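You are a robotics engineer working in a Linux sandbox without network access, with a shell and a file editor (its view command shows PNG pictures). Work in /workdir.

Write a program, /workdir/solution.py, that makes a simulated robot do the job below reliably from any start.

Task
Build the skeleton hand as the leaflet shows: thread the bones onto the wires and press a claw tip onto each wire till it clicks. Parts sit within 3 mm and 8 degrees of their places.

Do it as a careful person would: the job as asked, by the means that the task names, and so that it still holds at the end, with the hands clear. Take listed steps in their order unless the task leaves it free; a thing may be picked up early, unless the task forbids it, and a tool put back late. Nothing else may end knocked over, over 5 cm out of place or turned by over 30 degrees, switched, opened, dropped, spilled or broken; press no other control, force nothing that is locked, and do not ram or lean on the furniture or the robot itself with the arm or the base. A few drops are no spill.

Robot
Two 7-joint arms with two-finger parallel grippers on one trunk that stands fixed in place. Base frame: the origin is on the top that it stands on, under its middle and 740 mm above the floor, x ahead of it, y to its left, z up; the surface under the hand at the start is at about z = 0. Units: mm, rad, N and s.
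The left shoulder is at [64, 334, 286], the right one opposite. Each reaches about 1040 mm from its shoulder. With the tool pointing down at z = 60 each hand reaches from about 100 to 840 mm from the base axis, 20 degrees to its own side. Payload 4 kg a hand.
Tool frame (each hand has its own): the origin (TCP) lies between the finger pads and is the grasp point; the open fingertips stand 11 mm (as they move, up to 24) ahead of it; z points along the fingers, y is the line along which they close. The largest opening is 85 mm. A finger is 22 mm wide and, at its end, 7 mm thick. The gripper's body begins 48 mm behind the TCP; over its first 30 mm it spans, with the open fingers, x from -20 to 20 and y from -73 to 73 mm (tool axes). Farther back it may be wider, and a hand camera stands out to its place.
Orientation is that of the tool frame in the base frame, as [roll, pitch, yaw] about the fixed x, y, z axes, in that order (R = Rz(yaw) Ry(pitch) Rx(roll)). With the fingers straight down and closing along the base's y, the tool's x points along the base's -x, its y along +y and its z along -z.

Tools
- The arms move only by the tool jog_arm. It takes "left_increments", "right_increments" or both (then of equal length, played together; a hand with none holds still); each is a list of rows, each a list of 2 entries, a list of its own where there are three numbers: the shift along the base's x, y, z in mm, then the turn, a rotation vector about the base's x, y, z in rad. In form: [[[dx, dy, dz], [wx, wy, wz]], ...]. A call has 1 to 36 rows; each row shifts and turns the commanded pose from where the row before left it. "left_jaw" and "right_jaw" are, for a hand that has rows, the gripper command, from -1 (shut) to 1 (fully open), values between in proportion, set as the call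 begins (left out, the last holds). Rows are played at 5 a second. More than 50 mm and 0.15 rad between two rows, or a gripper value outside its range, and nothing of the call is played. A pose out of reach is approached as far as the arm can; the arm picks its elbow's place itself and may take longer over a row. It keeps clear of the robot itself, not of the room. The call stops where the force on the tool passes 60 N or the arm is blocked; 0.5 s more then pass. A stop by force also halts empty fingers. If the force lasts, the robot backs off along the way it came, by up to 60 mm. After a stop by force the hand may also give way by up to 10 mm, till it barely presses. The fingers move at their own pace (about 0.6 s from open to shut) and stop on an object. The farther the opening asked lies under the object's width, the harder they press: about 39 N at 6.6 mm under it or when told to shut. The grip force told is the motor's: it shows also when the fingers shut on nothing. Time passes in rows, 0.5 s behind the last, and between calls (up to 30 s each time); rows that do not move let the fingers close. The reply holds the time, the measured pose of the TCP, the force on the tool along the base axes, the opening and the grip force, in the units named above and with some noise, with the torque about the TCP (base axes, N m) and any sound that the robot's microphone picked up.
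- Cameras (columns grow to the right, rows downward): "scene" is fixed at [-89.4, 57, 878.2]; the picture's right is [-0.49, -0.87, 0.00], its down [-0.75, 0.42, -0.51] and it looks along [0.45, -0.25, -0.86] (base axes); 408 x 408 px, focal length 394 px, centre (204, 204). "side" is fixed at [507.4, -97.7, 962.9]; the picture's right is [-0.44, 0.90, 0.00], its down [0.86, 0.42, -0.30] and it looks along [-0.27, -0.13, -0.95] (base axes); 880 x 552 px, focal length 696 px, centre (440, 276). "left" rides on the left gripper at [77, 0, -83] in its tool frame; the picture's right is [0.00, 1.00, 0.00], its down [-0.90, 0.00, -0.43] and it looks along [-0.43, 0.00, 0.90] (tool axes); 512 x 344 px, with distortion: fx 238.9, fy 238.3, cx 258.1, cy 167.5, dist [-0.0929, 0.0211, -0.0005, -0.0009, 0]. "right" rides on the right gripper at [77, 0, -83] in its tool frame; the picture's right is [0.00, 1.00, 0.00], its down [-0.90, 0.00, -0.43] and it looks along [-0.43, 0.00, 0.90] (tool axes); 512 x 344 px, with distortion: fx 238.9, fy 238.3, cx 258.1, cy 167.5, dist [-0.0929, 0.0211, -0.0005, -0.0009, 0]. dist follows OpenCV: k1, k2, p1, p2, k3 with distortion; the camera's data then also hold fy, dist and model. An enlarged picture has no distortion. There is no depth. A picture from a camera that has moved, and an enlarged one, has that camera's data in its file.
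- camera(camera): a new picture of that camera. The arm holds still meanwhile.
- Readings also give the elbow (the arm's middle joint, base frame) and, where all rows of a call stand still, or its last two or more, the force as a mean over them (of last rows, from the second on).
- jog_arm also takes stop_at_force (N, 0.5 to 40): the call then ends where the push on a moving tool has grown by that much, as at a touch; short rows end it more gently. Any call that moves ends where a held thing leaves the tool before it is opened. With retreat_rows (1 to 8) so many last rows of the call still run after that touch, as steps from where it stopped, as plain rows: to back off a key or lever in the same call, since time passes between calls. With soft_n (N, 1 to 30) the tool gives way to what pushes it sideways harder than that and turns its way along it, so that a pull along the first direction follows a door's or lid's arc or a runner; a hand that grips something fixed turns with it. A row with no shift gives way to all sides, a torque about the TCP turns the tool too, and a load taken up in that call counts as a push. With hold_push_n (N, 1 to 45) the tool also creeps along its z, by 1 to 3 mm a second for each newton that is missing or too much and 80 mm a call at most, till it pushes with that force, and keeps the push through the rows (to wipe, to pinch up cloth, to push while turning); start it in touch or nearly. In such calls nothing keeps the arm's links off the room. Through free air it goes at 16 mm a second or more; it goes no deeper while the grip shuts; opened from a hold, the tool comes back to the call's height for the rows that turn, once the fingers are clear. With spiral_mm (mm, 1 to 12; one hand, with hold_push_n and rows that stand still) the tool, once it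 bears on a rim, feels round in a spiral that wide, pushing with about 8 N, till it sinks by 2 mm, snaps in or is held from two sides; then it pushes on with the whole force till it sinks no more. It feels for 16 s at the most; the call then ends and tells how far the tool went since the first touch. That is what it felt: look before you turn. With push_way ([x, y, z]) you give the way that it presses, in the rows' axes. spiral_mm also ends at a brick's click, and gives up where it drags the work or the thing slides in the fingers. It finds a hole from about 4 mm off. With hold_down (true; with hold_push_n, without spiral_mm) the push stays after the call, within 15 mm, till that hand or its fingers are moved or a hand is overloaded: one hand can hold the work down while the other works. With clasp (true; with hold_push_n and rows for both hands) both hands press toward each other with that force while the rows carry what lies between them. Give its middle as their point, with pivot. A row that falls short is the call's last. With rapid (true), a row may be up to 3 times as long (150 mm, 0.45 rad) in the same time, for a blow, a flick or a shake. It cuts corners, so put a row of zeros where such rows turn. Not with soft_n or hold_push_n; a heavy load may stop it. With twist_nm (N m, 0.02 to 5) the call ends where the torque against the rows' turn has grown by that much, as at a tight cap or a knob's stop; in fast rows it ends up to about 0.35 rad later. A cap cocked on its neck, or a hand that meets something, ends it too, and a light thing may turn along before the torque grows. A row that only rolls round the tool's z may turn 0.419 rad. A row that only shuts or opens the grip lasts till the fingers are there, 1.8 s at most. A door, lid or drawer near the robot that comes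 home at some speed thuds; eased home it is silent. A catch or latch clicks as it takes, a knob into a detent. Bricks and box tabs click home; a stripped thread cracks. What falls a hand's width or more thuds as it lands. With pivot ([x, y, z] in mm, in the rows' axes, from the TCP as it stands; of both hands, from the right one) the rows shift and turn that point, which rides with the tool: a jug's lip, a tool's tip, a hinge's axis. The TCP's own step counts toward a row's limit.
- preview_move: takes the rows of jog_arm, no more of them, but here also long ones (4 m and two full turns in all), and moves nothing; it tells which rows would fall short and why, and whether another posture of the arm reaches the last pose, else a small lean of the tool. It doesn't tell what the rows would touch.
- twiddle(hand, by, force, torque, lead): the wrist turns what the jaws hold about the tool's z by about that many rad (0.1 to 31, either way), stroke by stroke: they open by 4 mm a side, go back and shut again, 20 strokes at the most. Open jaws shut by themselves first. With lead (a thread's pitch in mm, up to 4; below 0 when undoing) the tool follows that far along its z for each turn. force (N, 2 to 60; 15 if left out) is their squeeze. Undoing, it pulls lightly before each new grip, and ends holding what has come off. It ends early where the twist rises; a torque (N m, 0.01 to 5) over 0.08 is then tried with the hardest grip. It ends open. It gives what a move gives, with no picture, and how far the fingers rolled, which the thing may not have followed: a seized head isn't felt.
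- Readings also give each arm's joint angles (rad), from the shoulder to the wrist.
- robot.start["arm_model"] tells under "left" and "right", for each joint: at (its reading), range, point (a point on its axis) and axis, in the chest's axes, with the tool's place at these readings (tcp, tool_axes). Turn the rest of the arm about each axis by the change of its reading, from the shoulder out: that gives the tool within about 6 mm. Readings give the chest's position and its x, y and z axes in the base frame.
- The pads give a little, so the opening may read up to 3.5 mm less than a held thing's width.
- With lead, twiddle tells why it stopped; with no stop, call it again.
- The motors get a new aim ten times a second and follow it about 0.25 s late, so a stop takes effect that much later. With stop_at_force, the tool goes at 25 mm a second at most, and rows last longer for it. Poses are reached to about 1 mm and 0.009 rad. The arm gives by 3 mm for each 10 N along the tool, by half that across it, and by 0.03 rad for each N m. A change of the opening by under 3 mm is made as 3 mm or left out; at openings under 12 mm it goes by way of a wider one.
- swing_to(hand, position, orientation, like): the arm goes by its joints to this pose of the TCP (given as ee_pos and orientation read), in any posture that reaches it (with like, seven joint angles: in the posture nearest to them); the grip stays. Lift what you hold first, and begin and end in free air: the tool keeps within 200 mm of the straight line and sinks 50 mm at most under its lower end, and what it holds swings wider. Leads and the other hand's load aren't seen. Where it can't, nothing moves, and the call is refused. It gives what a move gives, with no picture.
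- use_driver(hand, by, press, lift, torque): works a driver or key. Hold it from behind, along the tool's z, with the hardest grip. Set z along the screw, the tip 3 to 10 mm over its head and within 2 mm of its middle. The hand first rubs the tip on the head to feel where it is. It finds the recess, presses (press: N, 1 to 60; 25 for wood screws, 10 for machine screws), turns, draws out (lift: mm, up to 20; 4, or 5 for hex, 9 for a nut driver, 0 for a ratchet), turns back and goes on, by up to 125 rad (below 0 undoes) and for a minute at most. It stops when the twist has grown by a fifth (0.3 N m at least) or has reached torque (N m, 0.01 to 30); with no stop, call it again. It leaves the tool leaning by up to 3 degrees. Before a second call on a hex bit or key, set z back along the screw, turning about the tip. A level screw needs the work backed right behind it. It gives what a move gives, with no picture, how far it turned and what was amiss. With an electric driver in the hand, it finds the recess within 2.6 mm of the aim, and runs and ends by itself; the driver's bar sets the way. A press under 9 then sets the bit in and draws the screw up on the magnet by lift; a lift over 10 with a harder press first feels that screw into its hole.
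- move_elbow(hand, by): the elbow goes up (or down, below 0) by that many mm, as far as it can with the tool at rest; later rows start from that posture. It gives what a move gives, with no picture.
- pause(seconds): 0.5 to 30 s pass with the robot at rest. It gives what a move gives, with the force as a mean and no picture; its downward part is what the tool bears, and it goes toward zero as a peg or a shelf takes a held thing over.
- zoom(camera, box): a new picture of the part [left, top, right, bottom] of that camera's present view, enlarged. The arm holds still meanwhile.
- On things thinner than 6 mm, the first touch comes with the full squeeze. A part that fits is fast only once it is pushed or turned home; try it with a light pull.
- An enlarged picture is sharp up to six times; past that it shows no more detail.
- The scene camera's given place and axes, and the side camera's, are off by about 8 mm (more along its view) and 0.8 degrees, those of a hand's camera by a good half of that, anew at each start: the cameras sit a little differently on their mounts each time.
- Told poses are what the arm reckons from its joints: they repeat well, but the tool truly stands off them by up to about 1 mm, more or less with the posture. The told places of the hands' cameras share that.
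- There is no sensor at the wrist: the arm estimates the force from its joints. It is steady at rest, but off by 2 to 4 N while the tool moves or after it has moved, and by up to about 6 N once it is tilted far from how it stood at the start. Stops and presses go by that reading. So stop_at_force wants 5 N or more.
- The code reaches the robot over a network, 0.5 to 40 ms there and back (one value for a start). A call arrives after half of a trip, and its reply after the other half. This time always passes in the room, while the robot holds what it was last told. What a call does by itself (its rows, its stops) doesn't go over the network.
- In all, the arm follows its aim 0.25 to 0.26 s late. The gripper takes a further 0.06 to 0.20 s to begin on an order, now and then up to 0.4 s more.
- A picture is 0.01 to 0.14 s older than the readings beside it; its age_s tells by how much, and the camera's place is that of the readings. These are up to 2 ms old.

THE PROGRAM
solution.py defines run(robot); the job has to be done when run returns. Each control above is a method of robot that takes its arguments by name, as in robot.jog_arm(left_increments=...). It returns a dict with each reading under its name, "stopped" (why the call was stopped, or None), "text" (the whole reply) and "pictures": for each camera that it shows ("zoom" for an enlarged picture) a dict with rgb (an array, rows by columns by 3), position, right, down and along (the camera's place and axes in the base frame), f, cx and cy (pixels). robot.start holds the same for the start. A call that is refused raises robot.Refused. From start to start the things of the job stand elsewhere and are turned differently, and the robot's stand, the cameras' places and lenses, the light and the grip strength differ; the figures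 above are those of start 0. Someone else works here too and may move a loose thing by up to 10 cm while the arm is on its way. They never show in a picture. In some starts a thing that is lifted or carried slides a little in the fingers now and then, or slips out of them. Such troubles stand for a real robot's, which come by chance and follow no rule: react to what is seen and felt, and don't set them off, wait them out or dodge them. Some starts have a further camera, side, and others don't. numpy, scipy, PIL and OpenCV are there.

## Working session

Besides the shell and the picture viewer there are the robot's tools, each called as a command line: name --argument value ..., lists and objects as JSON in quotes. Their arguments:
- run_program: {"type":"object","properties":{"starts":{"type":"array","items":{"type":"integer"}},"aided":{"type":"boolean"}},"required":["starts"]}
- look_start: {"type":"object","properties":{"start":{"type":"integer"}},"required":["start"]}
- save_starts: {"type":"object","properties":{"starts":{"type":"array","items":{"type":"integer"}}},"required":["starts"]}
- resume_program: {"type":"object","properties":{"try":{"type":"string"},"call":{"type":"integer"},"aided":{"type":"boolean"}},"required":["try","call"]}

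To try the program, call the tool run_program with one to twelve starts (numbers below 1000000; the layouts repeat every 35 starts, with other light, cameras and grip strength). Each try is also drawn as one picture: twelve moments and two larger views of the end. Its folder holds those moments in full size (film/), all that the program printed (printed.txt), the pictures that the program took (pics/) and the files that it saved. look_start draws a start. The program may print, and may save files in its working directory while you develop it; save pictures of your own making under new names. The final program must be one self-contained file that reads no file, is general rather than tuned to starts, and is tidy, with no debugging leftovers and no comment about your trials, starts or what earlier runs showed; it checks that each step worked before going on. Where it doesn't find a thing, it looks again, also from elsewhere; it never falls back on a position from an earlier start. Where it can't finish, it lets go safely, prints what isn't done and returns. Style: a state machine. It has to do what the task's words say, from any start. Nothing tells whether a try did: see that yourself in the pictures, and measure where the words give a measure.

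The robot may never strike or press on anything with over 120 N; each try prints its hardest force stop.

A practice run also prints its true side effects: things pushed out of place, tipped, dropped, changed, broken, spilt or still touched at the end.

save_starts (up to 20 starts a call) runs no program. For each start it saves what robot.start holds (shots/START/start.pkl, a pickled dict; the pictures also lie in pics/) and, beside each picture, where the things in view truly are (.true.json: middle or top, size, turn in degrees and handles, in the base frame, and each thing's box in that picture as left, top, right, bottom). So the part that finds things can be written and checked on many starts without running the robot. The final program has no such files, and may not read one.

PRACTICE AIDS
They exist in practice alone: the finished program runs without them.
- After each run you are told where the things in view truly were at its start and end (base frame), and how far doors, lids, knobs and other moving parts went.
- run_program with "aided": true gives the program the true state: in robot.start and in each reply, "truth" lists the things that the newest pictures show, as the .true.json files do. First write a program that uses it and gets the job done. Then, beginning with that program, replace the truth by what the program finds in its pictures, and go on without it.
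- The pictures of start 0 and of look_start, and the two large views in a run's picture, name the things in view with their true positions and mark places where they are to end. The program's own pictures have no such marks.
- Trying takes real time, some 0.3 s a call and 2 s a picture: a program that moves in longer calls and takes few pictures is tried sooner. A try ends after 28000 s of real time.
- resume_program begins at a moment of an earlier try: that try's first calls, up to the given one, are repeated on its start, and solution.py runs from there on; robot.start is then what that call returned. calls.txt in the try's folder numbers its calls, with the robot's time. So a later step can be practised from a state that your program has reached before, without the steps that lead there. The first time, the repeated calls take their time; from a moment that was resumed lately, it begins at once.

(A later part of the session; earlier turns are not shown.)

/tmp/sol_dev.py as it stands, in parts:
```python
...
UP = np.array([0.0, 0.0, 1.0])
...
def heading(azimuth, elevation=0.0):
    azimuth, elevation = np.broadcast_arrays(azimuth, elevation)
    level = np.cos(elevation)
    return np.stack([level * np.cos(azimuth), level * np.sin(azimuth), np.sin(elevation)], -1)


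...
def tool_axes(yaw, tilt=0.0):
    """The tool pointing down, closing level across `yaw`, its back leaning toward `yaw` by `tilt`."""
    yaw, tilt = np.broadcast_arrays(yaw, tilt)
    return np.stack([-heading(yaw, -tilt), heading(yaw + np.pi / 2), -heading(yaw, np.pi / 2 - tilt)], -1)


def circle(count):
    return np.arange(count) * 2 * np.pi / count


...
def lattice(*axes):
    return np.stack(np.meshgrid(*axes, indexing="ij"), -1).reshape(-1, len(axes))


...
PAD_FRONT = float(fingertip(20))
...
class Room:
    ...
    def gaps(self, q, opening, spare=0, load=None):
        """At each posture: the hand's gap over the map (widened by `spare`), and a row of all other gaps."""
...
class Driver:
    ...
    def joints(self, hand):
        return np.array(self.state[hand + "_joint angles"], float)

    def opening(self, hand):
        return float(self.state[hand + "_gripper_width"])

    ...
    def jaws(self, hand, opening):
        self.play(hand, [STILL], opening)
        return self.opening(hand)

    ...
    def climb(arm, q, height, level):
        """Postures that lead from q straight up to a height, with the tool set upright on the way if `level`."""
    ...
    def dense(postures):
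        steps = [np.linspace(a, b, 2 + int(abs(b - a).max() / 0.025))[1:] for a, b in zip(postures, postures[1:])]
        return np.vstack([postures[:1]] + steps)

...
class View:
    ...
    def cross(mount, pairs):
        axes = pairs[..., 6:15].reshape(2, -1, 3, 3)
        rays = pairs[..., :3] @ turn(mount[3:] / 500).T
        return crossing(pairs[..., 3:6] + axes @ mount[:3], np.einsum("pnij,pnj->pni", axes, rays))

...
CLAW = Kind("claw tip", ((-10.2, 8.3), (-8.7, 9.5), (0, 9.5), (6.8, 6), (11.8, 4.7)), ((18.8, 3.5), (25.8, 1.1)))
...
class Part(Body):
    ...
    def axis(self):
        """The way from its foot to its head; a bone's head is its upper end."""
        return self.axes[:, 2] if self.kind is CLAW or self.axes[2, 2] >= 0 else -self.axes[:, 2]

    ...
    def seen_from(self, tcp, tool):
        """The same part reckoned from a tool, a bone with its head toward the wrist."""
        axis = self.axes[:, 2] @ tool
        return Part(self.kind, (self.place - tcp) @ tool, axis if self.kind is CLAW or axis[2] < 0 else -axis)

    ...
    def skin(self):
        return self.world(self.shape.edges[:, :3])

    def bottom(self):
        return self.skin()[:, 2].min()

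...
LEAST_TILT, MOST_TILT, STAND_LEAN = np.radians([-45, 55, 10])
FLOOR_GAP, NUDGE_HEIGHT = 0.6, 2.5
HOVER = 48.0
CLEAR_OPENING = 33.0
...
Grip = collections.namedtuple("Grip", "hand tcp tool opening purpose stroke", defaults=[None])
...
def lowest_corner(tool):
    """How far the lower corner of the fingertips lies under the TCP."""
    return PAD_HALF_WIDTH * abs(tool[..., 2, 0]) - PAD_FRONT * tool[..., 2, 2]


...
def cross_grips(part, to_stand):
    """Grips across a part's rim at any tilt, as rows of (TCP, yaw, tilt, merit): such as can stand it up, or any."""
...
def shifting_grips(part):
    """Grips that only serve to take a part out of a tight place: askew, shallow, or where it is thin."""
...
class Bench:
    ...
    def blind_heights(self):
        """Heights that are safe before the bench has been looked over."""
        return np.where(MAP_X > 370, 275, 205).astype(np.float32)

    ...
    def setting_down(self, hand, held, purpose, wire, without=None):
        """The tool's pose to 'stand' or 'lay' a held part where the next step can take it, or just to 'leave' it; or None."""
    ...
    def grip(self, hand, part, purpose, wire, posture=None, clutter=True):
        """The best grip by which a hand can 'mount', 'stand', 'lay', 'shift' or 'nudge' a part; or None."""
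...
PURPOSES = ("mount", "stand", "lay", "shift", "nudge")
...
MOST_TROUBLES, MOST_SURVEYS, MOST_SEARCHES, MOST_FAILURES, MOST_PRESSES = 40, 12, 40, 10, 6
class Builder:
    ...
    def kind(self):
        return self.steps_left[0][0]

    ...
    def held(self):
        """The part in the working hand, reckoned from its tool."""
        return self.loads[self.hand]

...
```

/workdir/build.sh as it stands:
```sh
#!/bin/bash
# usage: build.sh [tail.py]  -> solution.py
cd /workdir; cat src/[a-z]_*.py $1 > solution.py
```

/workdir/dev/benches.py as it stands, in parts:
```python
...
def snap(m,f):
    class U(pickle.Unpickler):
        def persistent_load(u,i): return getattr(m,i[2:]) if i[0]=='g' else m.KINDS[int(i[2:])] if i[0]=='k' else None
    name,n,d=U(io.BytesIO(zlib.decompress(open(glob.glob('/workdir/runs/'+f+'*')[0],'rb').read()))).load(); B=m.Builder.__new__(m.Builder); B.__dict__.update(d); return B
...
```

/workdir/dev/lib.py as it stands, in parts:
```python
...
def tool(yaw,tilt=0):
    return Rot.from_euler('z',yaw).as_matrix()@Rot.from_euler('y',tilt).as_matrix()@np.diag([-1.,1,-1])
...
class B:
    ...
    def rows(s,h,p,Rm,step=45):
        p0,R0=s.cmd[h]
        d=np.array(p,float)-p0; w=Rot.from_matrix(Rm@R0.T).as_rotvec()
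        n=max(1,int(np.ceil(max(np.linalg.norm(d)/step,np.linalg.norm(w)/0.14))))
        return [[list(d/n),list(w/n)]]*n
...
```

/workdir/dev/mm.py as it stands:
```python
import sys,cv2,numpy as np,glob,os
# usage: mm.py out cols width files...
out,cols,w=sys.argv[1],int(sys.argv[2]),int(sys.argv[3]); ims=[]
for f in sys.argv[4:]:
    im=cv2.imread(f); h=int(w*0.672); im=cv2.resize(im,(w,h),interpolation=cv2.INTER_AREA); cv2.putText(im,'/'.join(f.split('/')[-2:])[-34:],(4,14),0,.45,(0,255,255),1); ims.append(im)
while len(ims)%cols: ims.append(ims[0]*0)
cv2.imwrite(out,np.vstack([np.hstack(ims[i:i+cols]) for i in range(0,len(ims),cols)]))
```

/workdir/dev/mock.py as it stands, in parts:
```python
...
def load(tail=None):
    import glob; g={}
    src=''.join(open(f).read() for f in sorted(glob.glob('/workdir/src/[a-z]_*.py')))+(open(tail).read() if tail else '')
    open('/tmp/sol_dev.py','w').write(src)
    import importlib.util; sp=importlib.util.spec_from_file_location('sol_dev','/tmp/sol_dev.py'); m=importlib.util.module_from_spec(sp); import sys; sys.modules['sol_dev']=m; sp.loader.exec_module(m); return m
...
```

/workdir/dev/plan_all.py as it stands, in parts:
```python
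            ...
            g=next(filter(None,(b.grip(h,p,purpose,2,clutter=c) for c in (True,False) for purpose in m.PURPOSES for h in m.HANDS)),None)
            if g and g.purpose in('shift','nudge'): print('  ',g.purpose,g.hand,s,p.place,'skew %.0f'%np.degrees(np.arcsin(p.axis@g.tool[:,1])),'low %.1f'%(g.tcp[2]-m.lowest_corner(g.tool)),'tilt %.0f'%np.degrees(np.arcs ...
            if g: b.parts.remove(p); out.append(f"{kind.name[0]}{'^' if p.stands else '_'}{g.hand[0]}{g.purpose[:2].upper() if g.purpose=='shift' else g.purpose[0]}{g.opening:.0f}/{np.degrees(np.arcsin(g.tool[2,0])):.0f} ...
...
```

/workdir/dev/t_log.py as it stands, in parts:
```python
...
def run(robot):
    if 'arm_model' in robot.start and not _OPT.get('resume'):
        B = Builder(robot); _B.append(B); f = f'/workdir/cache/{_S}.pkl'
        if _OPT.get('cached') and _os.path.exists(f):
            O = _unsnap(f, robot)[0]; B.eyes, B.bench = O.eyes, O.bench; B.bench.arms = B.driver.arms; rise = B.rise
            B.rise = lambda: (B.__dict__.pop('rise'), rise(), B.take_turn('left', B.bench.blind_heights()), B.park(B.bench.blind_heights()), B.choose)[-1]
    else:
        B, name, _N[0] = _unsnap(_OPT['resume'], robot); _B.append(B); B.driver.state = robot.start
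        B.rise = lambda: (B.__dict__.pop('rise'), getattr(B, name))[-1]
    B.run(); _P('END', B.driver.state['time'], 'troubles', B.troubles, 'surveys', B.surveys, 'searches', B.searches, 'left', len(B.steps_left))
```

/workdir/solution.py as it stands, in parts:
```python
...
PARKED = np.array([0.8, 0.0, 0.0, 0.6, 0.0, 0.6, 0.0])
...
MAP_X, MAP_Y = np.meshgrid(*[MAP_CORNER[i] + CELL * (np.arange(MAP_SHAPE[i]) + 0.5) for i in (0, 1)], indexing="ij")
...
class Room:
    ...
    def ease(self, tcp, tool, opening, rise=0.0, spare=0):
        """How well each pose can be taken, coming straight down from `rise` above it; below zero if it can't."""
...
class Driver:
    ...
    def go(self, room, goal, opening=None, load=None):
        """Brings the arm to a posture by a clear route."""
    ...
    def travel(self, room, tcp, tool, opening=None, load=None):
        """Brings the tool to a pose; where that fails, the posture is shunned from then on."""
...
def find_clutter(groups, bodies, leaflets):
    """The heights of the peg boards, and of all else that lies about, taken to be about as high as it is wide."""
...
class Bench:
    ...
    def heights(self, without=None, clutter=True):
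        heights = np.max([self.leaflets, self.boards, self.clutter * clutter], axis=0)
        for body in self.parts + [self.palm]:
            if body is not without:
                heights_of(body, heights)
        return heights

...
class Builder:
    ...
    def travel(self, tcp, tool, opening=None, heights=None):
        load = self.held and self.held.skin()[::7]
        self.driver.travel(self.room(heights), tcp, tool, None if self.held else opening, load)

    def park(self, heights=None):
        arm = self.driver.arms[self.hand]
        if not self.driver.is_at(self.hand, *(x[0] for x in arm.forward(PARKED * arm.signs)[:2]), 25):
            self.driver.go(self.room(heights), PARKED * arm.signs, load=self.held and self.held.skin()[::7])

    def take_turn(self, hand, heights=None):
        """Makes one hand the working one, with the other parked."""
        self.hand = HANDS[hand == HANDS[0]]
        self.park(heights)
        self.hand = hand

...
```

```bash
cd /workdir && cat > /tmp/e.py <<'EOF'
from dev.ed import ed
ed('f','''        axis, level = self.axes[:, 2], np.cross(tool[:, 1], UP)
        square''','''        axis, level = self.axes[:, 2], np.cross(tool[:, 1], UP)
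        if abs(axis @ tool[:, 1]) > 0.85:
            return self.seen_from(tcp, tool)
        square''')
ed('g','''[14.0, 22.0, 35.0, 55.0, 80.0]''','''[24.0, 38.0, 56.0, 80.0]''',
'''gain + 0.3 * np.minimum(length, 25) - 0.12 * length - 6''','''gain - 0.08 * length - 6''',
'''Mounting = collections''','''SETTINGS_DOWN = {"mount": ("stand", "lay", "leave"), "stand": ("stand", "lay", "leave"),
                 "lay": ("lay", "stand", "leave"), "shift": ("lay", "stand", "leave"), "span": ("leave",)}
Mounting = collections''',
'''class Bench:''','''def spanning_grips(part):
    """Grips from end to end on a lying part, which need no room beside it."""
    azimuth = np.arctan2(part.axis[1], part.axis[0])
    ends = (part.skin() - part.place) @ heading(azimuth)
    tilts = [0.0] if part.kind is CLAW else [0, -0.25, 0.25, -0.5, 0.5]
    yaw, tilt, aside = lattice(azimuth + circle(2) + np.pi / 2, tilts, np.arange(-6, 7, 3.0)).T
    middle = part.place * (1, 1, 0) + part.bottom() * UP + (ends.max() + ends.min()) / 2 * heading(azimuth)
    tools = tool_axes(yaw, tilt)
    tcp = (middle - PAD_FRONT * tools[:, :, 2] + aside[:, None] * heading(yaw)) * (1, 1, 0)
    tcp[:, 2] = middle[2] + FLOOR_GAP + lowest_corner(tools)
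    return np.c_[tcp, yaw, tilt, -0.3 * abs(aside) - 4 * abs(tilt), np.ptp(ends) + 0 * yaw]


class Bench:''',
'''        if not LEAST_TILT - 2 * STAND_LEAN < tilt''','''        opening = np.ptp(held.skin()[:, 1]) + 15
        if not LEAST_TILT - 2 * STAND_LEAN < tilt''',
'''tool, CLEAR_OPENING + 3, HOVER, 6)''','''tool, max(opening, CLEAR_OPENING), HOVER, 6)''',
'''a hand can 'mount', 'stand', 'lay', 'shift' or 'nudge' a part; or None."""''','''a hand can take a part for one of the PURPOSES; or None."""''',
'''or purpose in ("lay", "shift") and part.stands:''','''or purpose in ("lay", "shift", "span") and part.stands:''',
'''                shifting_grips(part) if purpose == "shift" else cross_grips(part, purpose == "stand"))''','''                shifting_grips(part) if purpose == "shift" else
                spanning_grips(part) if purpose == "span" else cross_grips(part, purpose == "stand"))''',
'''tools, 2 * part.kind.radius, HOVER)''','''tools, rows[:, 6], HOVER)''',
'''self.setting_down(hand, held, purpose.replace("shift", "lay"), wire, part):
                    return Grip(hand, rows[best, :3], tools[best], openings[best], purpose)''','''self.setting_down(hand, held, SETTINGS_DOWN[purpose][0], wire, part):
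                    dip = POINT_DIP * (purpose == "span" and part.kind is CLAW)
                    return Grip(hand, rows[best, :3] - dip * UP, tools[best], openings[best], purpose)''',
'''FLOOR_GAP, NUDGE_HEIGHT = 0.6, 2.5''','''FLOOR_GAP, POINT_DIP, NUDGE_HEIGHT = 0.6, 2.5, 2.5''')
ed('h','''"lay", "shift", "nudge")''','''"lay", "shift", "span", "nudge")''',
'''return 3 < opening < 30 if self.grip.purpose == "shift" else''','''return opening > 3 if self.grip.purpose in ("shift", "span") else''',
'''        self.driver.jaws(self.hand, CLEAR_OPENING)

    def lower''','''        self.driver.jaws(self.hand, max(CLEAR_OPENING, self.driver.opening(self.hand) + 12))

    def lower''',
'''        if not mountings or self.misses > 4:''','''        if not mountings or self.misses > 4 or self.grip.purpose == "span":''',
'''        purposes = ("lay", "stand", "leave") if self.grip.purpose in ("lay", "shift") else ("stand", "lay", "leave")
''','''        purposes = SETTINGS_DOWN[self.grip.purpose]
''',
'''            if not self.held:
                self.driver.jaws(self.hand, CLEAR_OPENING)
''','''            if not self.held and self.driver.opening(self.hand) < CLEAR_OPENING:
                self.driver.jaws(self.hand, CLEAR_OPENING)
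''')
EOF
./py /tmp/e.py && sed -i "s/in('shift','nudge')/in('shift','nudge','span')/" dev/plan_all.py && ./build.sh && ./py dev/plan_all.py 2 13 14
cat > dev/opt.json <<'EOF'
{"claws":1,"code":"PURPOSES=('span',); MOST_SURVEYS=1; MOST_FAILURES=0.25"}
EOF
./build.sh dev/t_log.py
```

```text
   span left 2 [ 237.29 -348.99    9.11] skew -74 low -1.9 tilt 0 None open 52 held [ 0.    6.5  13.31]
2 l^rm36/-11 l^rm36/-11 l^rm36/-11 l^rm36/-11 l^rm36/-11 s^rm36/-11 s^rm36/-11 s^rm36/-11 s^rm36/-11 c_rl34/-10 c_rl34/-10 c_rl34/-10 c_rs26/-45 c_ls52/0 3s
   shift left 13 [ 472.02 -272.13    9.12] skew -43 low 0.6 tilt -28 None open 46 held [-4.18 -0.   22.74]
   shift right 13 [326.6  193.02   9.11] skew -29 low 0.6 tilt 0 None open 41 held [10.86  0.   15.8 ]
13 l^rs36/-20 l^lm36/0 l^rm36/0 l^rm36/0 NONEl[ 504. -344.   21.] NONEl[497. 163.  21.] s^lm36/0 s^rm36/0 s^lm36/0 c_rl34/10 c_rl34/-10 c_rs34/-45 c_lSH46/-28 c_rSH41/0 8s
   span left 14 [ 272.49 -281.23    9.1 ] skew -74 low -1.9 tilt 0 None open 52 held [ 3.    6.5  13.31]
14 l^rs36/-35 l^rm36/0 l^lm36/0 l^rm36/0 l^rm36/0 s^lm36/0 s^rm36/0 s^rm36/0 s^rm36/0 c_rl34/0 c_rl26/-45 c_ls52/0 c_rl34/0 c_ll34/0 3s
```

run_program --starts '[2,14]'

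```text
start 2: the program ran to its end; ended at 210 s after 174 calls; force stops 0; side effects: none; picture: runs/025_start2/film.png
truly, at the start (base frame, mm): bony palm middle [186.0, -237.0, 87.0], turned -93.0 degrees; long finger bone middle [327.0, -87.0, 21.0], turned -160.0 degrees; long finger bone middle [444.0, -323.0, 21.0], turned 142.0 degrees; long finger bone middle [239.0, -34.0, 33.0], turned 166.0 degrees; long finger bone middle [274.0, -480.0, 21.0], turned -154.0 degrees; long finger bone middle [421.0, -197.0, 21.0], turned -128.0 degrees; short finger bone middle [150.0, 56.0, 14.0], turned 11.0 degrees; short finger bone middle [380.0, -499.0, 14.0], turned -145.0 degrees; short finger bone middle [427.0, -71.0, 14.0], turned 17.0 degrees; short finger bone middle [455.0, -478.0, 14.0], turned 158.0 degrees; claw tip middle [390.0, -104.0, 7.0], turned -2.0 degrees; claw tip middle [368.0, -242.0, 7.0], turned -87.0 degrees; claw tip middle [367.0, -332.0, 7.0], turned -68.0 degrees; claw tip middle [219.0, -423.0, 7.0], turned -43.0 degrees; claw tip middle [243.0, -343.0, 7.0], turned 140.0 degrees; leaflet middle [581.0, -200.0, 133.0], turned -90.0 degrees
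truly, at the end (base frame, mm): bony palm middle [186.0, -237.0, 87.0], turned -93.0 degrees; long finger bone middle [327.0, -87.0, 21.0], turned -160.0 degrees; long finger bone middle [444.0, -323.0, 21.0], turned 142.0 degrees; long finger bone middle [239.0, -34.0, 33.0], turned 166.0 degrees; long finger bone middle [274.0, -480.0, 21.0], turned -154.0 degrees; long finger bone middle [421.0, -197.0, 21.0], turned -128.0 degrees; short finger bone middle [150.0, 56.0, 14.0], turned 11.0 degrees; short finger bone middle [380.0, -499.0, 14.0], turned -145.0 degrees; short finger bone middle [427.0, -71.0, 14.0], turned 17.0 degrees; short finger bone middle [455.0, -478.0, 14.0], turned 158.0 degrees; claw tip middle [381.0, -253.0, 7.0], turned -43.0 degrees; claw tip middle [303.0, -266.0, 7.0], turned 156.0 degrees; claw tip middle [367.0, -332.0, 7.0], turned -68.0 degrees; claw tip middle [219.0, -423.0, 7.0], turned -43.0 degrees; claw tip middle [313.0, -194.0, 7.0], turned 40.0 degrees
finish: there is no clear way for the arm
Not done: the claw tip of the thumb.
Not done: the claw tip of the little finger.
Not done: the claw tip of the index finger.
Not done: the claw tip of the ring finger.
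Not done: the claw tip of the middle finger.

start 14: the program ran to its end; ended at 153 s after 138 calls; force stops 0; side effects: none; picture: runs/025_start14/film.png
truly, at the start (base frame, mm): bony palm middle [252.0, -137.0, 87.0], turned -92.0 degrees; long finger bone middle [344.0, 144.0, 21.0], turned 81.0 degrees; long finger bone middle [233.0, -382.0, 33.0], turned -140.0 degrees; long finger bone middle [390.0, 152.0, 21.0], turned 13.0 degrees; long finger bone middle [237.0, -271.0, 21.0], turned -19.0 degrees; long finger bone middle [337.0, -307.0, 33.0], turned -24.0 degrees; short finger bone middle [149.0, 107.0, 14.0], turned 50.0 degrees; short finger bone middle [321.0, -412.0, 14.0], turned 123.0 degrees; short finger bone middle [160.0, -184.0, 14.0], turned 21.0 degrees; short finger bone middle [333.0, -162.0, 14.0], turned -164.0 degrees; claw tip middle [269.0, 66.0, 19.0], turned -31.0 degrees; claw tip middle [414.0, -201.0, 7.0], turned -10.0 degrees; claw tip middle [398.0, -78.0, 7.0], turned 10.0 degrees; claw tip middle [281.0, -280.0, 7.0], turned 45.0 degrees; claw tip middle [184.0, -350.0, 7.0], turned 89.0 degrees; leaflet middle [531.0, -150.0, 133.0], turned -90.0 degrees
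truly, at the end (base frame, mm): bony palm middle [252.0, -137.0, 87.0], turned -92.0 degrees; long finger bone middle [344.0, 144.0, 21.0], turned 81.0 degrees; long finger bone middle [233.0, -382.0, 33.0], turned -140.0 degrees; long finger bone middle [390.0, 152.0, 21.0], turned 13.0 degrees; long finger bone middle [237.0, -271.0, 21.0], turned -19.0 degrees; long finger bone middle [337.0, -307.0, 33.0], turned -24.0 degrees; short finger bone middle [149.0, 107.0, 14.0], turned 50.0 degrees; short finger bone middle [321.0, -412.0, 14.0], turned 123.0 degrees; short finger bone middle [160.0, -184.0, 14.0], turned 21.0 degrees; short finger bone middle [333.0, -162.0, 14.0], turned -164.0 degrees; claw tip middle [347.0, -222.0, 7.0], turned -161.0 degrees; claw tip middle [414.0, -201.0, 7.0], turned -10.0 degrees; claw tip middle [378.0, -104.0, 7.0], turned -1.0 degrees; claw tip middle [281.0, -280.0, 7.0], turned 45.0 degrees; claw tip middle [184.0, -350.0, 7.0], turned 89.0 degrees
Not done: the claw tip of the thumb.
Not done: the claw tip of the little finger.
Not done: the claw tip of the index finger.
Not done: the claw tip of the ring finger.
Not done: the claw tip of the middle finger.
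```

```bash
cd /workdir && ./lv 025_start2 90 400 | grep -v "INSPECT\|CARRY\|inspect" | cut -c1-150; ./lv 025_start14 90 400 | grep -v "INSPECT\|CARRY\|inspect"| cut -c1-150; ./py dev/mm.py v/a.png 5 240 runs/025_start2/f/*refit_held* runs/025_start14/f/*refit_held*
```

```text
[94] t=73 CHOOSE left ('claw tip', 0)
 grip left span part [237.19 -349.27 9.11] [0.56 0.78 -0.28] tcp [245.85 -347.47 22.42] tilt 0 y [-0.58 -0.81] 52.18963934296125 None fail 0.0
 grip left span part [237.97 -348.72 9.11] [0.55 0.79 -0.28] tcp [244.15 -345.1 22.42] tilt 0 y [-0.57 -0.82] 52.19040036609337 None fail 0.0
[98] t=103 PICK left ('claw tip', 0)
 fit pick [100] d [-0.1 -0. -0.06] r [-0.3 0.13 -0.22] like [0.87]
 move 102 [243.7, -344.6, 26.2] F [-1.4, 0.1, -0.9] w 51.9 corner 1.9 
 move 103 [243.7, -344.3, 26.7] F [-1.6, -0.1, -0.3] w 51.9 corner 2.3 
 move 104 [244.8, -345.4, 26.3] F [-0.5, 0.0, -0.3] w 51.9 corner 1.9 
 move 105 [244.3, -345.8, 26.6] F [-0.4, 0.5, -0.2] w 51.9 corner 2.3 
 move 106 [244.2, -344.5, 22.5] F [-1.0, -0.3, -0.1] w 51.9 corner -1.9 
 move 107 [243.4, -344.4, 22.5] F [-1.6, -0.1, 1.0] w 37.1 corner -1.9 
[108] t=114 SET_DOWN left ('claw tip', 0)
 fit refit_held [110] d [0.38 0.08 0.7 ] r [-0.03 -0.87 -0.17] like [0.95]
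 move 111 [308.8, -191.6, 28.1] F [-0.7, 2.4, 0.5] w 37.1 corner 3.8 
 move 112 [310.5, -192.5, 28.2] F [-0.6, 1.2, 0.1] w 37.1 corner 3.8 
 move 113 [309.5, -191.0, 28.1] F [-0.5, 1.7, 0.1] w 37.1 corner 3.7 
 move 114 [309.1, -192.3, 27.9] F [-0.7, 1.0, -0.1] w 37.1 corner 3.6 
 move 115 [310.2, -192.2, 24.1] F [-1.0, 0.6, 1.4] w 37.1 corner -0.2 
 move 116 [310.2, -192.3, 24.2] F [-1.0, 0.6, 1.5] w 49.6 corner -0.1 
[117] t=127 CHOOSE left ('claw tip', 0)
 grip left span part [371.56 -236.24 9.12] [-0.61 -0.74 -0.28] tcp [369.71 -243.15 22.42] tilt 0 y [-0.64 -0.77] 52.19387702579316 None fail 0.0
 grip left span part [371.88 -235.64 9.13] [-0.62 -0.73 -0.28] tcp [367.65 -240.58 22.42] tilt 0 y [-0.65 -0.76] 52.194443180158466 None fail 0.0
[121] t=132 PICK left ('claw tip', 0)
 fit pick [123] d [0.12 0.14 -0.01] r [0.14 -0.14 0.06] like [0.88]
 move 125 [367.8, -240.1, 25.5] F [-0.7, -0.5, -0.7] w 52.8 corner 1.2 
 move 126 [368.1, -241.2, 27.0] F [-0.8, -0.1, -0.8] w 52.8 corner 2.7 
 move 127 [367.7, -240.0, 26.7] F [-0.4, 0.3, -1.1] w 52.8 corner 2.4 
 move 128 [367.8, -240.2, 21.9] F [-0.3, -0.3, 0.9] w 52.8 corner -2.5 
 move 129 [367.7, -240.3, 22.3] F [0.4, -0.5, 1.0] w 37.1 corner -2.0 
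[130] t=142 SET_DOWN left ('claw tip', 0)
 fit refit_held [132] d [1.11 -0.1 0.81] r [-0.08 -0.63 0.13] like [0.94]
 move 134 [304.9, -267.2, 27.5] F [-1.8, 1.9, -1.5] w 37.1 corner 3.1 
 move 135 [304.4, -267.3, 28.5] F [-1.4, 1.8, -1.3] w 37.1 corner 4.1 
 move 136 [304.7, -267.6, 27.3] F [-0.7, 2.2, -0.4] w 37.1 corner 2.9 
 move 137 [304.7, -267.2, 28.4] F [-0.3, 0.9, 0.0] w 37.1 corner 4.0 
 move 138 [305.0, -267.5, 23.9] F [-1.5, 0.0, 0.6] w 37.1 corner -0.5 
 move 139 [305.1, -267.5, 24.8] F [-1.5, 0.0, 0.3] w 49.6 corner 0.4 
[140] t=157 CHOOSE left ('claw tip', 0)
 grip left span part [382.97 -109.15 9.13] [0.71 0.64 -0.28] tcp [385.78 -102.57 22.42] tilt 0 y [-0.74 -0.67] 48.1957388303087 None fail 0.0
 grip left span part [383.61 -108.38 9.13] [0.72 0.64 -0.28] tcp [388.47 -104.06 22.42] tilt 0 y [-0.75 -0.66] 44.19573655069634 None fail 0.0
[144] t=163 PICK left ('claw tip', 0)
 fit pick [146] d [-0.16 0.04 -0.07] r [-0.05 0.17 0.26] like [0.93]
 move 148 [388.9, -104.1, 27.3] F [-0.1, 2.3, 1.4] w 44.7 corner 3.0 
 move 149 [387.7, -104.8, 26.0] F [-0.3, 2.8, 1.2] w 44.7 corner 1.7 
 move 150 [388.4, -103.2, 25.9] F [-1.3, 1.9, 1.0] w 44.7 corner 1.6 
 move 151 [388.9, -104.3, 27.3] F [-1.2, 1.4, -0.1] w 44.7 corner 3.0 
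 move 152 [387.9, -104.2, 21.8] F [-0.1, 0.9, 0.5] w 44.7 corner -2.5 
 move 153 [388.0, -104.0, 22.4] F [-0.7, 0.6, 3.2] w 37.1 corner -1.9 
[154] t=174 SET_DOWN left ('claw tip', 0)
 fit refit_held [156] d [0.19 0.31 0.14] r [-0.03 -0.76 -0.17] like [0.95]
 move 157 [379.2, -250.6, 27.6] F [-0.6, 0.4, -0.6] w 37.1 corner 3.3 
 move 158 [378.7, -251.9, 27.4] F [-0.1, 0.7, -0.1] w 37.1 corner 3.1 
 move 159 [378.9, -252.0, 28.9] F [0.6, 0.7, 0.4] w 37.1 corner 4.6 
 move 160 [378.5, -251.5, 28.4] F [1.9, 0.1, 0.6] w 37.1 corner 4.1 
 move 161 [378.5, -250.9, 23.2] F [0.7, 0.2, 0.0] w 37.1 corner -1.1 
 move 162 [378.5, -251.0, 23.4] F [0.7, 0.3, 0.1] w 49.6 corner -0.9 
[163] t=185 CHOOSE left ('claw tip', 0)
[163] t=185 SURVEY left ('claw tip', 0)
 palm [184.89 -237.34 1. ] -1.616 [695. -780.] l(273 -479 21|1.00) c(369 -324 9|-0.01) s(379 -499 14|1.00) l(443 -323 21|1.00) s(453 -477 14|1.00) l(4
[163] t=185 FINISH left ('claw tip', 0)
 TROUBLE there is no clear way for the arm [377.6 -250.9 71.1] [1.19 1.07 0.33 0.87 -0.3 1.24 0.65]
[163] t=185 RECOVER left ('claw tip', 0)
[164] t=188 SEARCH left ('claw tip', 0)
 palm [184.89 -237.34 1. ] -1.616 [695. -780.] l(273 -479 21|1.00) c(369 -324 9|-0.01) s(379 -499 14|1.00) l(443 -323 21|1.00) s(453 -477 14|1.00) c(2
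[172] t=196 CHOOSE left ('claw tip', 0)
[172] t=196 SURVEY left ('claw tip', 0)
 palm [184.89 -237.34 1. ] -1.616 [695. -780.] l(273 -479 21|1.00) c(369 -324 9|-0.01) s(379 -499 14|1.00) l(443 -323 21|1.00) s(453 -477 14|1.00) c(2
[172] t=196 FINISH left ('claw tip', 0)
[93] t=68 CHOOSE left ('claw tip', 0)
 grip left span part [392.32 -74.37 9.1 ] [0.8 -0.53 -0.28] tcp [394.4 -82.97 22.42] tilt 0 y [-0.83 0.56] 52.18693565144551 None fail 0.0
 grip left span part [392.2 -74.07 9.1 ] [0.8 -0.54 -0.28] tcp [394.25 -82.68 22.42] tilt 0 y [-0.83 0.56] 52.18738084484027 None fail 0.0
[97] t=92 PICK left ('claw tip', 0)
 fit pick [99] d [0.33 0.21 0.15] r [-0.04 -0.09 0.03] like [0.8]
 move 101 [395.0, -82.4, 27.4] F [-0.6, 0.9, 2.8] w 52.1 corner 3.0 
 move 102 [394.7, -82.6, 26.2] F [0.8, 0.8, 1.0] w 52.1 corner 1.8 
 move 103 [394.8, -82.8, 26.7] F [0.9, 0.7, 0.9] w 52.1 corner 2.3 
 move 104 [394.1, -82.2, 23.0] F [0.1, 0.8, 0.5] w 52.1 corner -1.4 
 move 105 [394.0, -82.1, 23.1] F [-0.3, 1.0, 1.1] w 36.7 corner -1.3 
[106] t=103 SET_DOWN left ('claw tip', 0)
 fit refit_held [108] d [0.48 0.24 0.19] r [-0.27 0.23 0.07] like [0.81]
 move 109 [372.0, -105.9, 28.5] F [0.1, 1.3, 2.5] w 36.7 corner 4.2 
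 move 110 [373.0, -106.1, 27.7] F [0.7, 2.2, 0.5] w 36.7 corner 3.3 
 move 111 [371.6, -106.4, 27.9] F [0.5, 2.6, 0.1] w 36.7 corner 3.5 
 move 112 [372.4, -105.5, 28.0] F [-0.8, 2.5, -0.6] w 36.7 corner 3.6 
 move 113 [372.8, -107.1, 24.0] F [-1.2, 1.1, -1.1] w 36.7 corner -0.3 
 move 114 [372.9, -107.0, 24.1] F [-1.5, 1.1, -1.1] w 48.5 corner -0.2 
[115] t=113 CHOOSE left ('claw tip', 0)
 grip left span part [272.16 73.76 21.12] [-0.43 -0.86 -0.28] tcp [269.27 67.93 34.42] tilt 0 y [-0.44 -0.9 ] 52.19149895071568 None fail 0.0
 grip left span part [272.35 74.39 21.11] [-0.44 -0.86 -0.28] tcp [269.4 68.6 34.42] tilt 0 y [-0.45 -0.89] 52.191262212131186 None fail 0.0
[119] t=119 PICK left ('claw tip', 0)
 fit pick [121] d [-0.27 -0.33 0.08] r [0.03 -0.04 0. ] like [0.94]
 move 123 [268.9, 68.1, 38.3] F [-0.6, 1.2, 1.3] w 52.3 corner 14.0 
 move 124 [269.1, 68.0, 38.5] F [-0.5, 0.7, 1.6] w 52.3 corner 14.2 
 move 125 [269.1, 68.9, 34.9] F [0.5, 0.9, 2.3] w 52.3 corner 10.6 
 move 126 [268.6, 67.9, 34.9] F [0.3, 1.2, 1.8] w 36.7 corner 10.6 
[127] t=127 SET_DOWN left ('claw tip', 0)
 fit refit_held [129] d [-0.52 0.18 -0.02] r [0.31 1.88 -0.46] like [0.79]
 move 130 [347.1, -222.6, 27.0] F [-0.7, 1.1, 0.3] w 36.7 corner 2.7 
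 move 131 [347.1, -224.1, 28.5] F [0.0, 1.3, 0.7] w 36.7 corner 4.1 
 move 132 [347.3, -224.2, 27.2] F [-0.1, 0.9, 1.7] w 36.7 corner 2.8 
 move 133 [346.8, -222.9, 28.4] F [-0.1, 0.7, 0.6] w 36.7 corner 4.0 
 move 134 [347.2, -223.5, 23.6] F [-1.4, 0.1, 1.9] w 36.7 corner -0.8 
 move 135 [347.2, -223.4, 23.6] F [-1.4, 0.2, 1.9] w 48.7 corner -0.8 
[136] t=140 CHOOSE left ('claw tip', 0)
[136] t=140 SURVEY left ('claw tip', 0)
 palm [251.54 -138.12 -0.17] -1.602 [645. -730.] s(321 -413 14|1.00) l(337 -307 33|1.00) c(272 -281 9|-0.28) s(160 -184 14|1.00) c(408 -205 9|-0.28) s
[136] t=140 FINISH left ('claw tip', 0)
```

View /workdir/v/a.png

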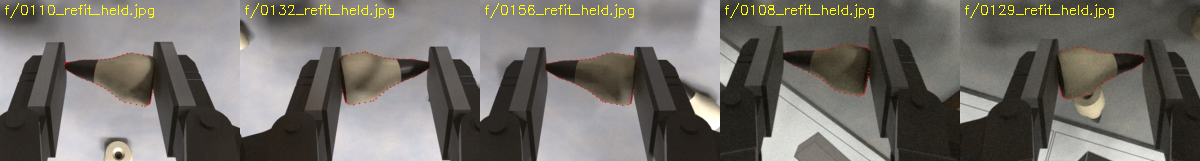

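```bash
cd /workdir && ./build.sh && cat > /tmp/t.py <<'EOF'
from dev.benches import *
m=load(); B=snap(m,'025_start2/snap/0163_survey'); D=B.driver; arm=D.arms['left']; q=D.joints('left'); print(q, D.joints('right'))
room=B.room(B.bench.blind_heights()); goal=m.PARKED*arm.signs
print(room.gaps(np.array([q,goal]),50))
for h in (170,230,280,340,400):
  for lv in (0,1):
    p=D.climb(arm,q,h,lv)
    if p: g=room.gaps(D.dense(p),50); print(h,lv,g[0][[0,-1]],g[0].min(),g[1].min(0).round(),p[-1])
    else: print(h,lv,None)
EOF
./py /tmp/t.py
```

```text
[ 1.19  1.07  0.33  0.87 -0.3   1.24  0.65] [ 0.88  0.    0.09  0.59 -0.03  0.61  0.02]
(array([-224.96,  732.35]), array([[ -38.62,  238.9 ,  233.17,  405.72,  195.2 ,  184.32,  291.16,  407.17,  462.24,  496.97,  328.96,  304.39,  184.  ,  385.17],
       [ 296.44,  272.67,  264.21, 1048.61,  673.85,  549.03,  495.95,  427.06,  380.08,  453.72,  612.62,  602.54,  288.68,  236.43]]))
170 0 [-224.96 -126.35] -224.95955964960967 [-39. 223. 233. 405. 195. 184. 258. 375. 433. 468. 329. 304. 184. 361.] [ 1.18  0.99  0.34  0.72 -0.28  1.47  0.62]
170 1 [-224.96 -126.37] -224.95955964960967 [-39. 223. 233. 405. 195. 184. 259. 375. 433. 467. 329. 304. 184. 361.] [ 1.18  0.99  0.34  0.72 -0.29  1.46  0.62]
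230 0 [-224.96  -66.39] -224.95955964960967 [-39. 209. 233. 405. 195. 184. 240. 345. 411. 442. 329. 304. 184. 360.] [ 1.16  0.98  0.35  0.54 -0.28  1.64  0.59]
230 1 [-224.96  -66.41] -224.95955964960967 [-39. 209. 233. 405. 195. 184. 240. 345. 410. 442. 329. 304. 184. 360.] [ 1.15  0.98  0.34  0.55 -0.29  1.64  0.59]
280 0 [-224.96  -16.37] -224.95955964960967 [-39. 192. 232. 404. 195. 184. 221. 309. 383. 407. 329. 304. 184. 361.] [ 1.11  1.03  0.34  0.27 -0.3   1.86  0.55]
280 1 [-224.96  -16.38] -224.95955964960967 [-39. 192. 232. 404. 195. 184. 221. 309. 383. 407. 329. 304. 184. 361.] [ 1.11  1.02  0.34  0.27 -0.3   1.86  0.55]
340 0 None
340 1 None
400 0 None
400 1 None
```

```bash
cd /workdir && cat > /tmp/e.py <<'EOF'
from dev.ed import ed
ed('g','''    def heights(self, without=None, clutter=True):
''','''    def heights(self, without=None, clutter=True):
        """The height map; until the bench has been looked over, one that is higher than anything on it."""
        if self.palm is None:
            return np.where(MAP_X > 370, 275, 205).astype(np.float32)
''','''    def blind_heights(self):
        """Heights that are safe before the bench has been looked over."""
        return np.where(MAP_X > 370, 275, 205).astype(np.float32)

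''','')
ed('h','''"lay", "shift", "span", "nudge")''','''"lay", "span", "shift", "nudge")''',
'''    def park(self, heights=None):''','''    def park(self):''',
'''self.driver.go(self.room(heights), PARKED''','''self.driver.go(self.room(), PARKED''',
'''    def take_turn(self, hand, heights=None):''','''    def take_turn(self, hand):''',
'''        self.park(heights)
''','''        self.park()
''',
'''            if self.room(self.bench.blind_heights()).ease(tcp, tool, 20)[0] > 0:
                self.travel(tcp, tool, 20, self.bench.blind_heights())
''','''            if self.room().ease(tcp, tool, 20)[0] > 0:
                self.travel(tcp, tool, 20)
''',
'''self.take_turn(hand, bench.blind_heights())''','''self.take_turn(hand)''',
'''        self.take_turn(self.hand, self.bench.blind_heights())
        self.park(self.bench.blind_heights())
''','''        self.take_turn(self.hand)
        self.park()
''',
'''        bench.palm = palm
        bench.boards, bench.clutter = find_clutter(groups, parts + [palm], bench.leaflets)
''','''        bench.boards, bench.clutter = find_clutter(groups, parts + [palm], bench.leaflets)
        bench.palm = palm
''')
EOF
./py /tmp/e.py && sed -i "s/B.take_turn('left', B.bench.blind_heights()), B.park(B.bench.blind_heights())/B.take_turn('left'), B.park()/" dev/t_log.py && echo '{}' > dev/opt.json && ./build.sh dev/t_log.py && grep -n blind solution.py; rm -rf runs/02[0-3]_*/pics runs/01[7-9]_*/pics
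```

```text
(no output)
```

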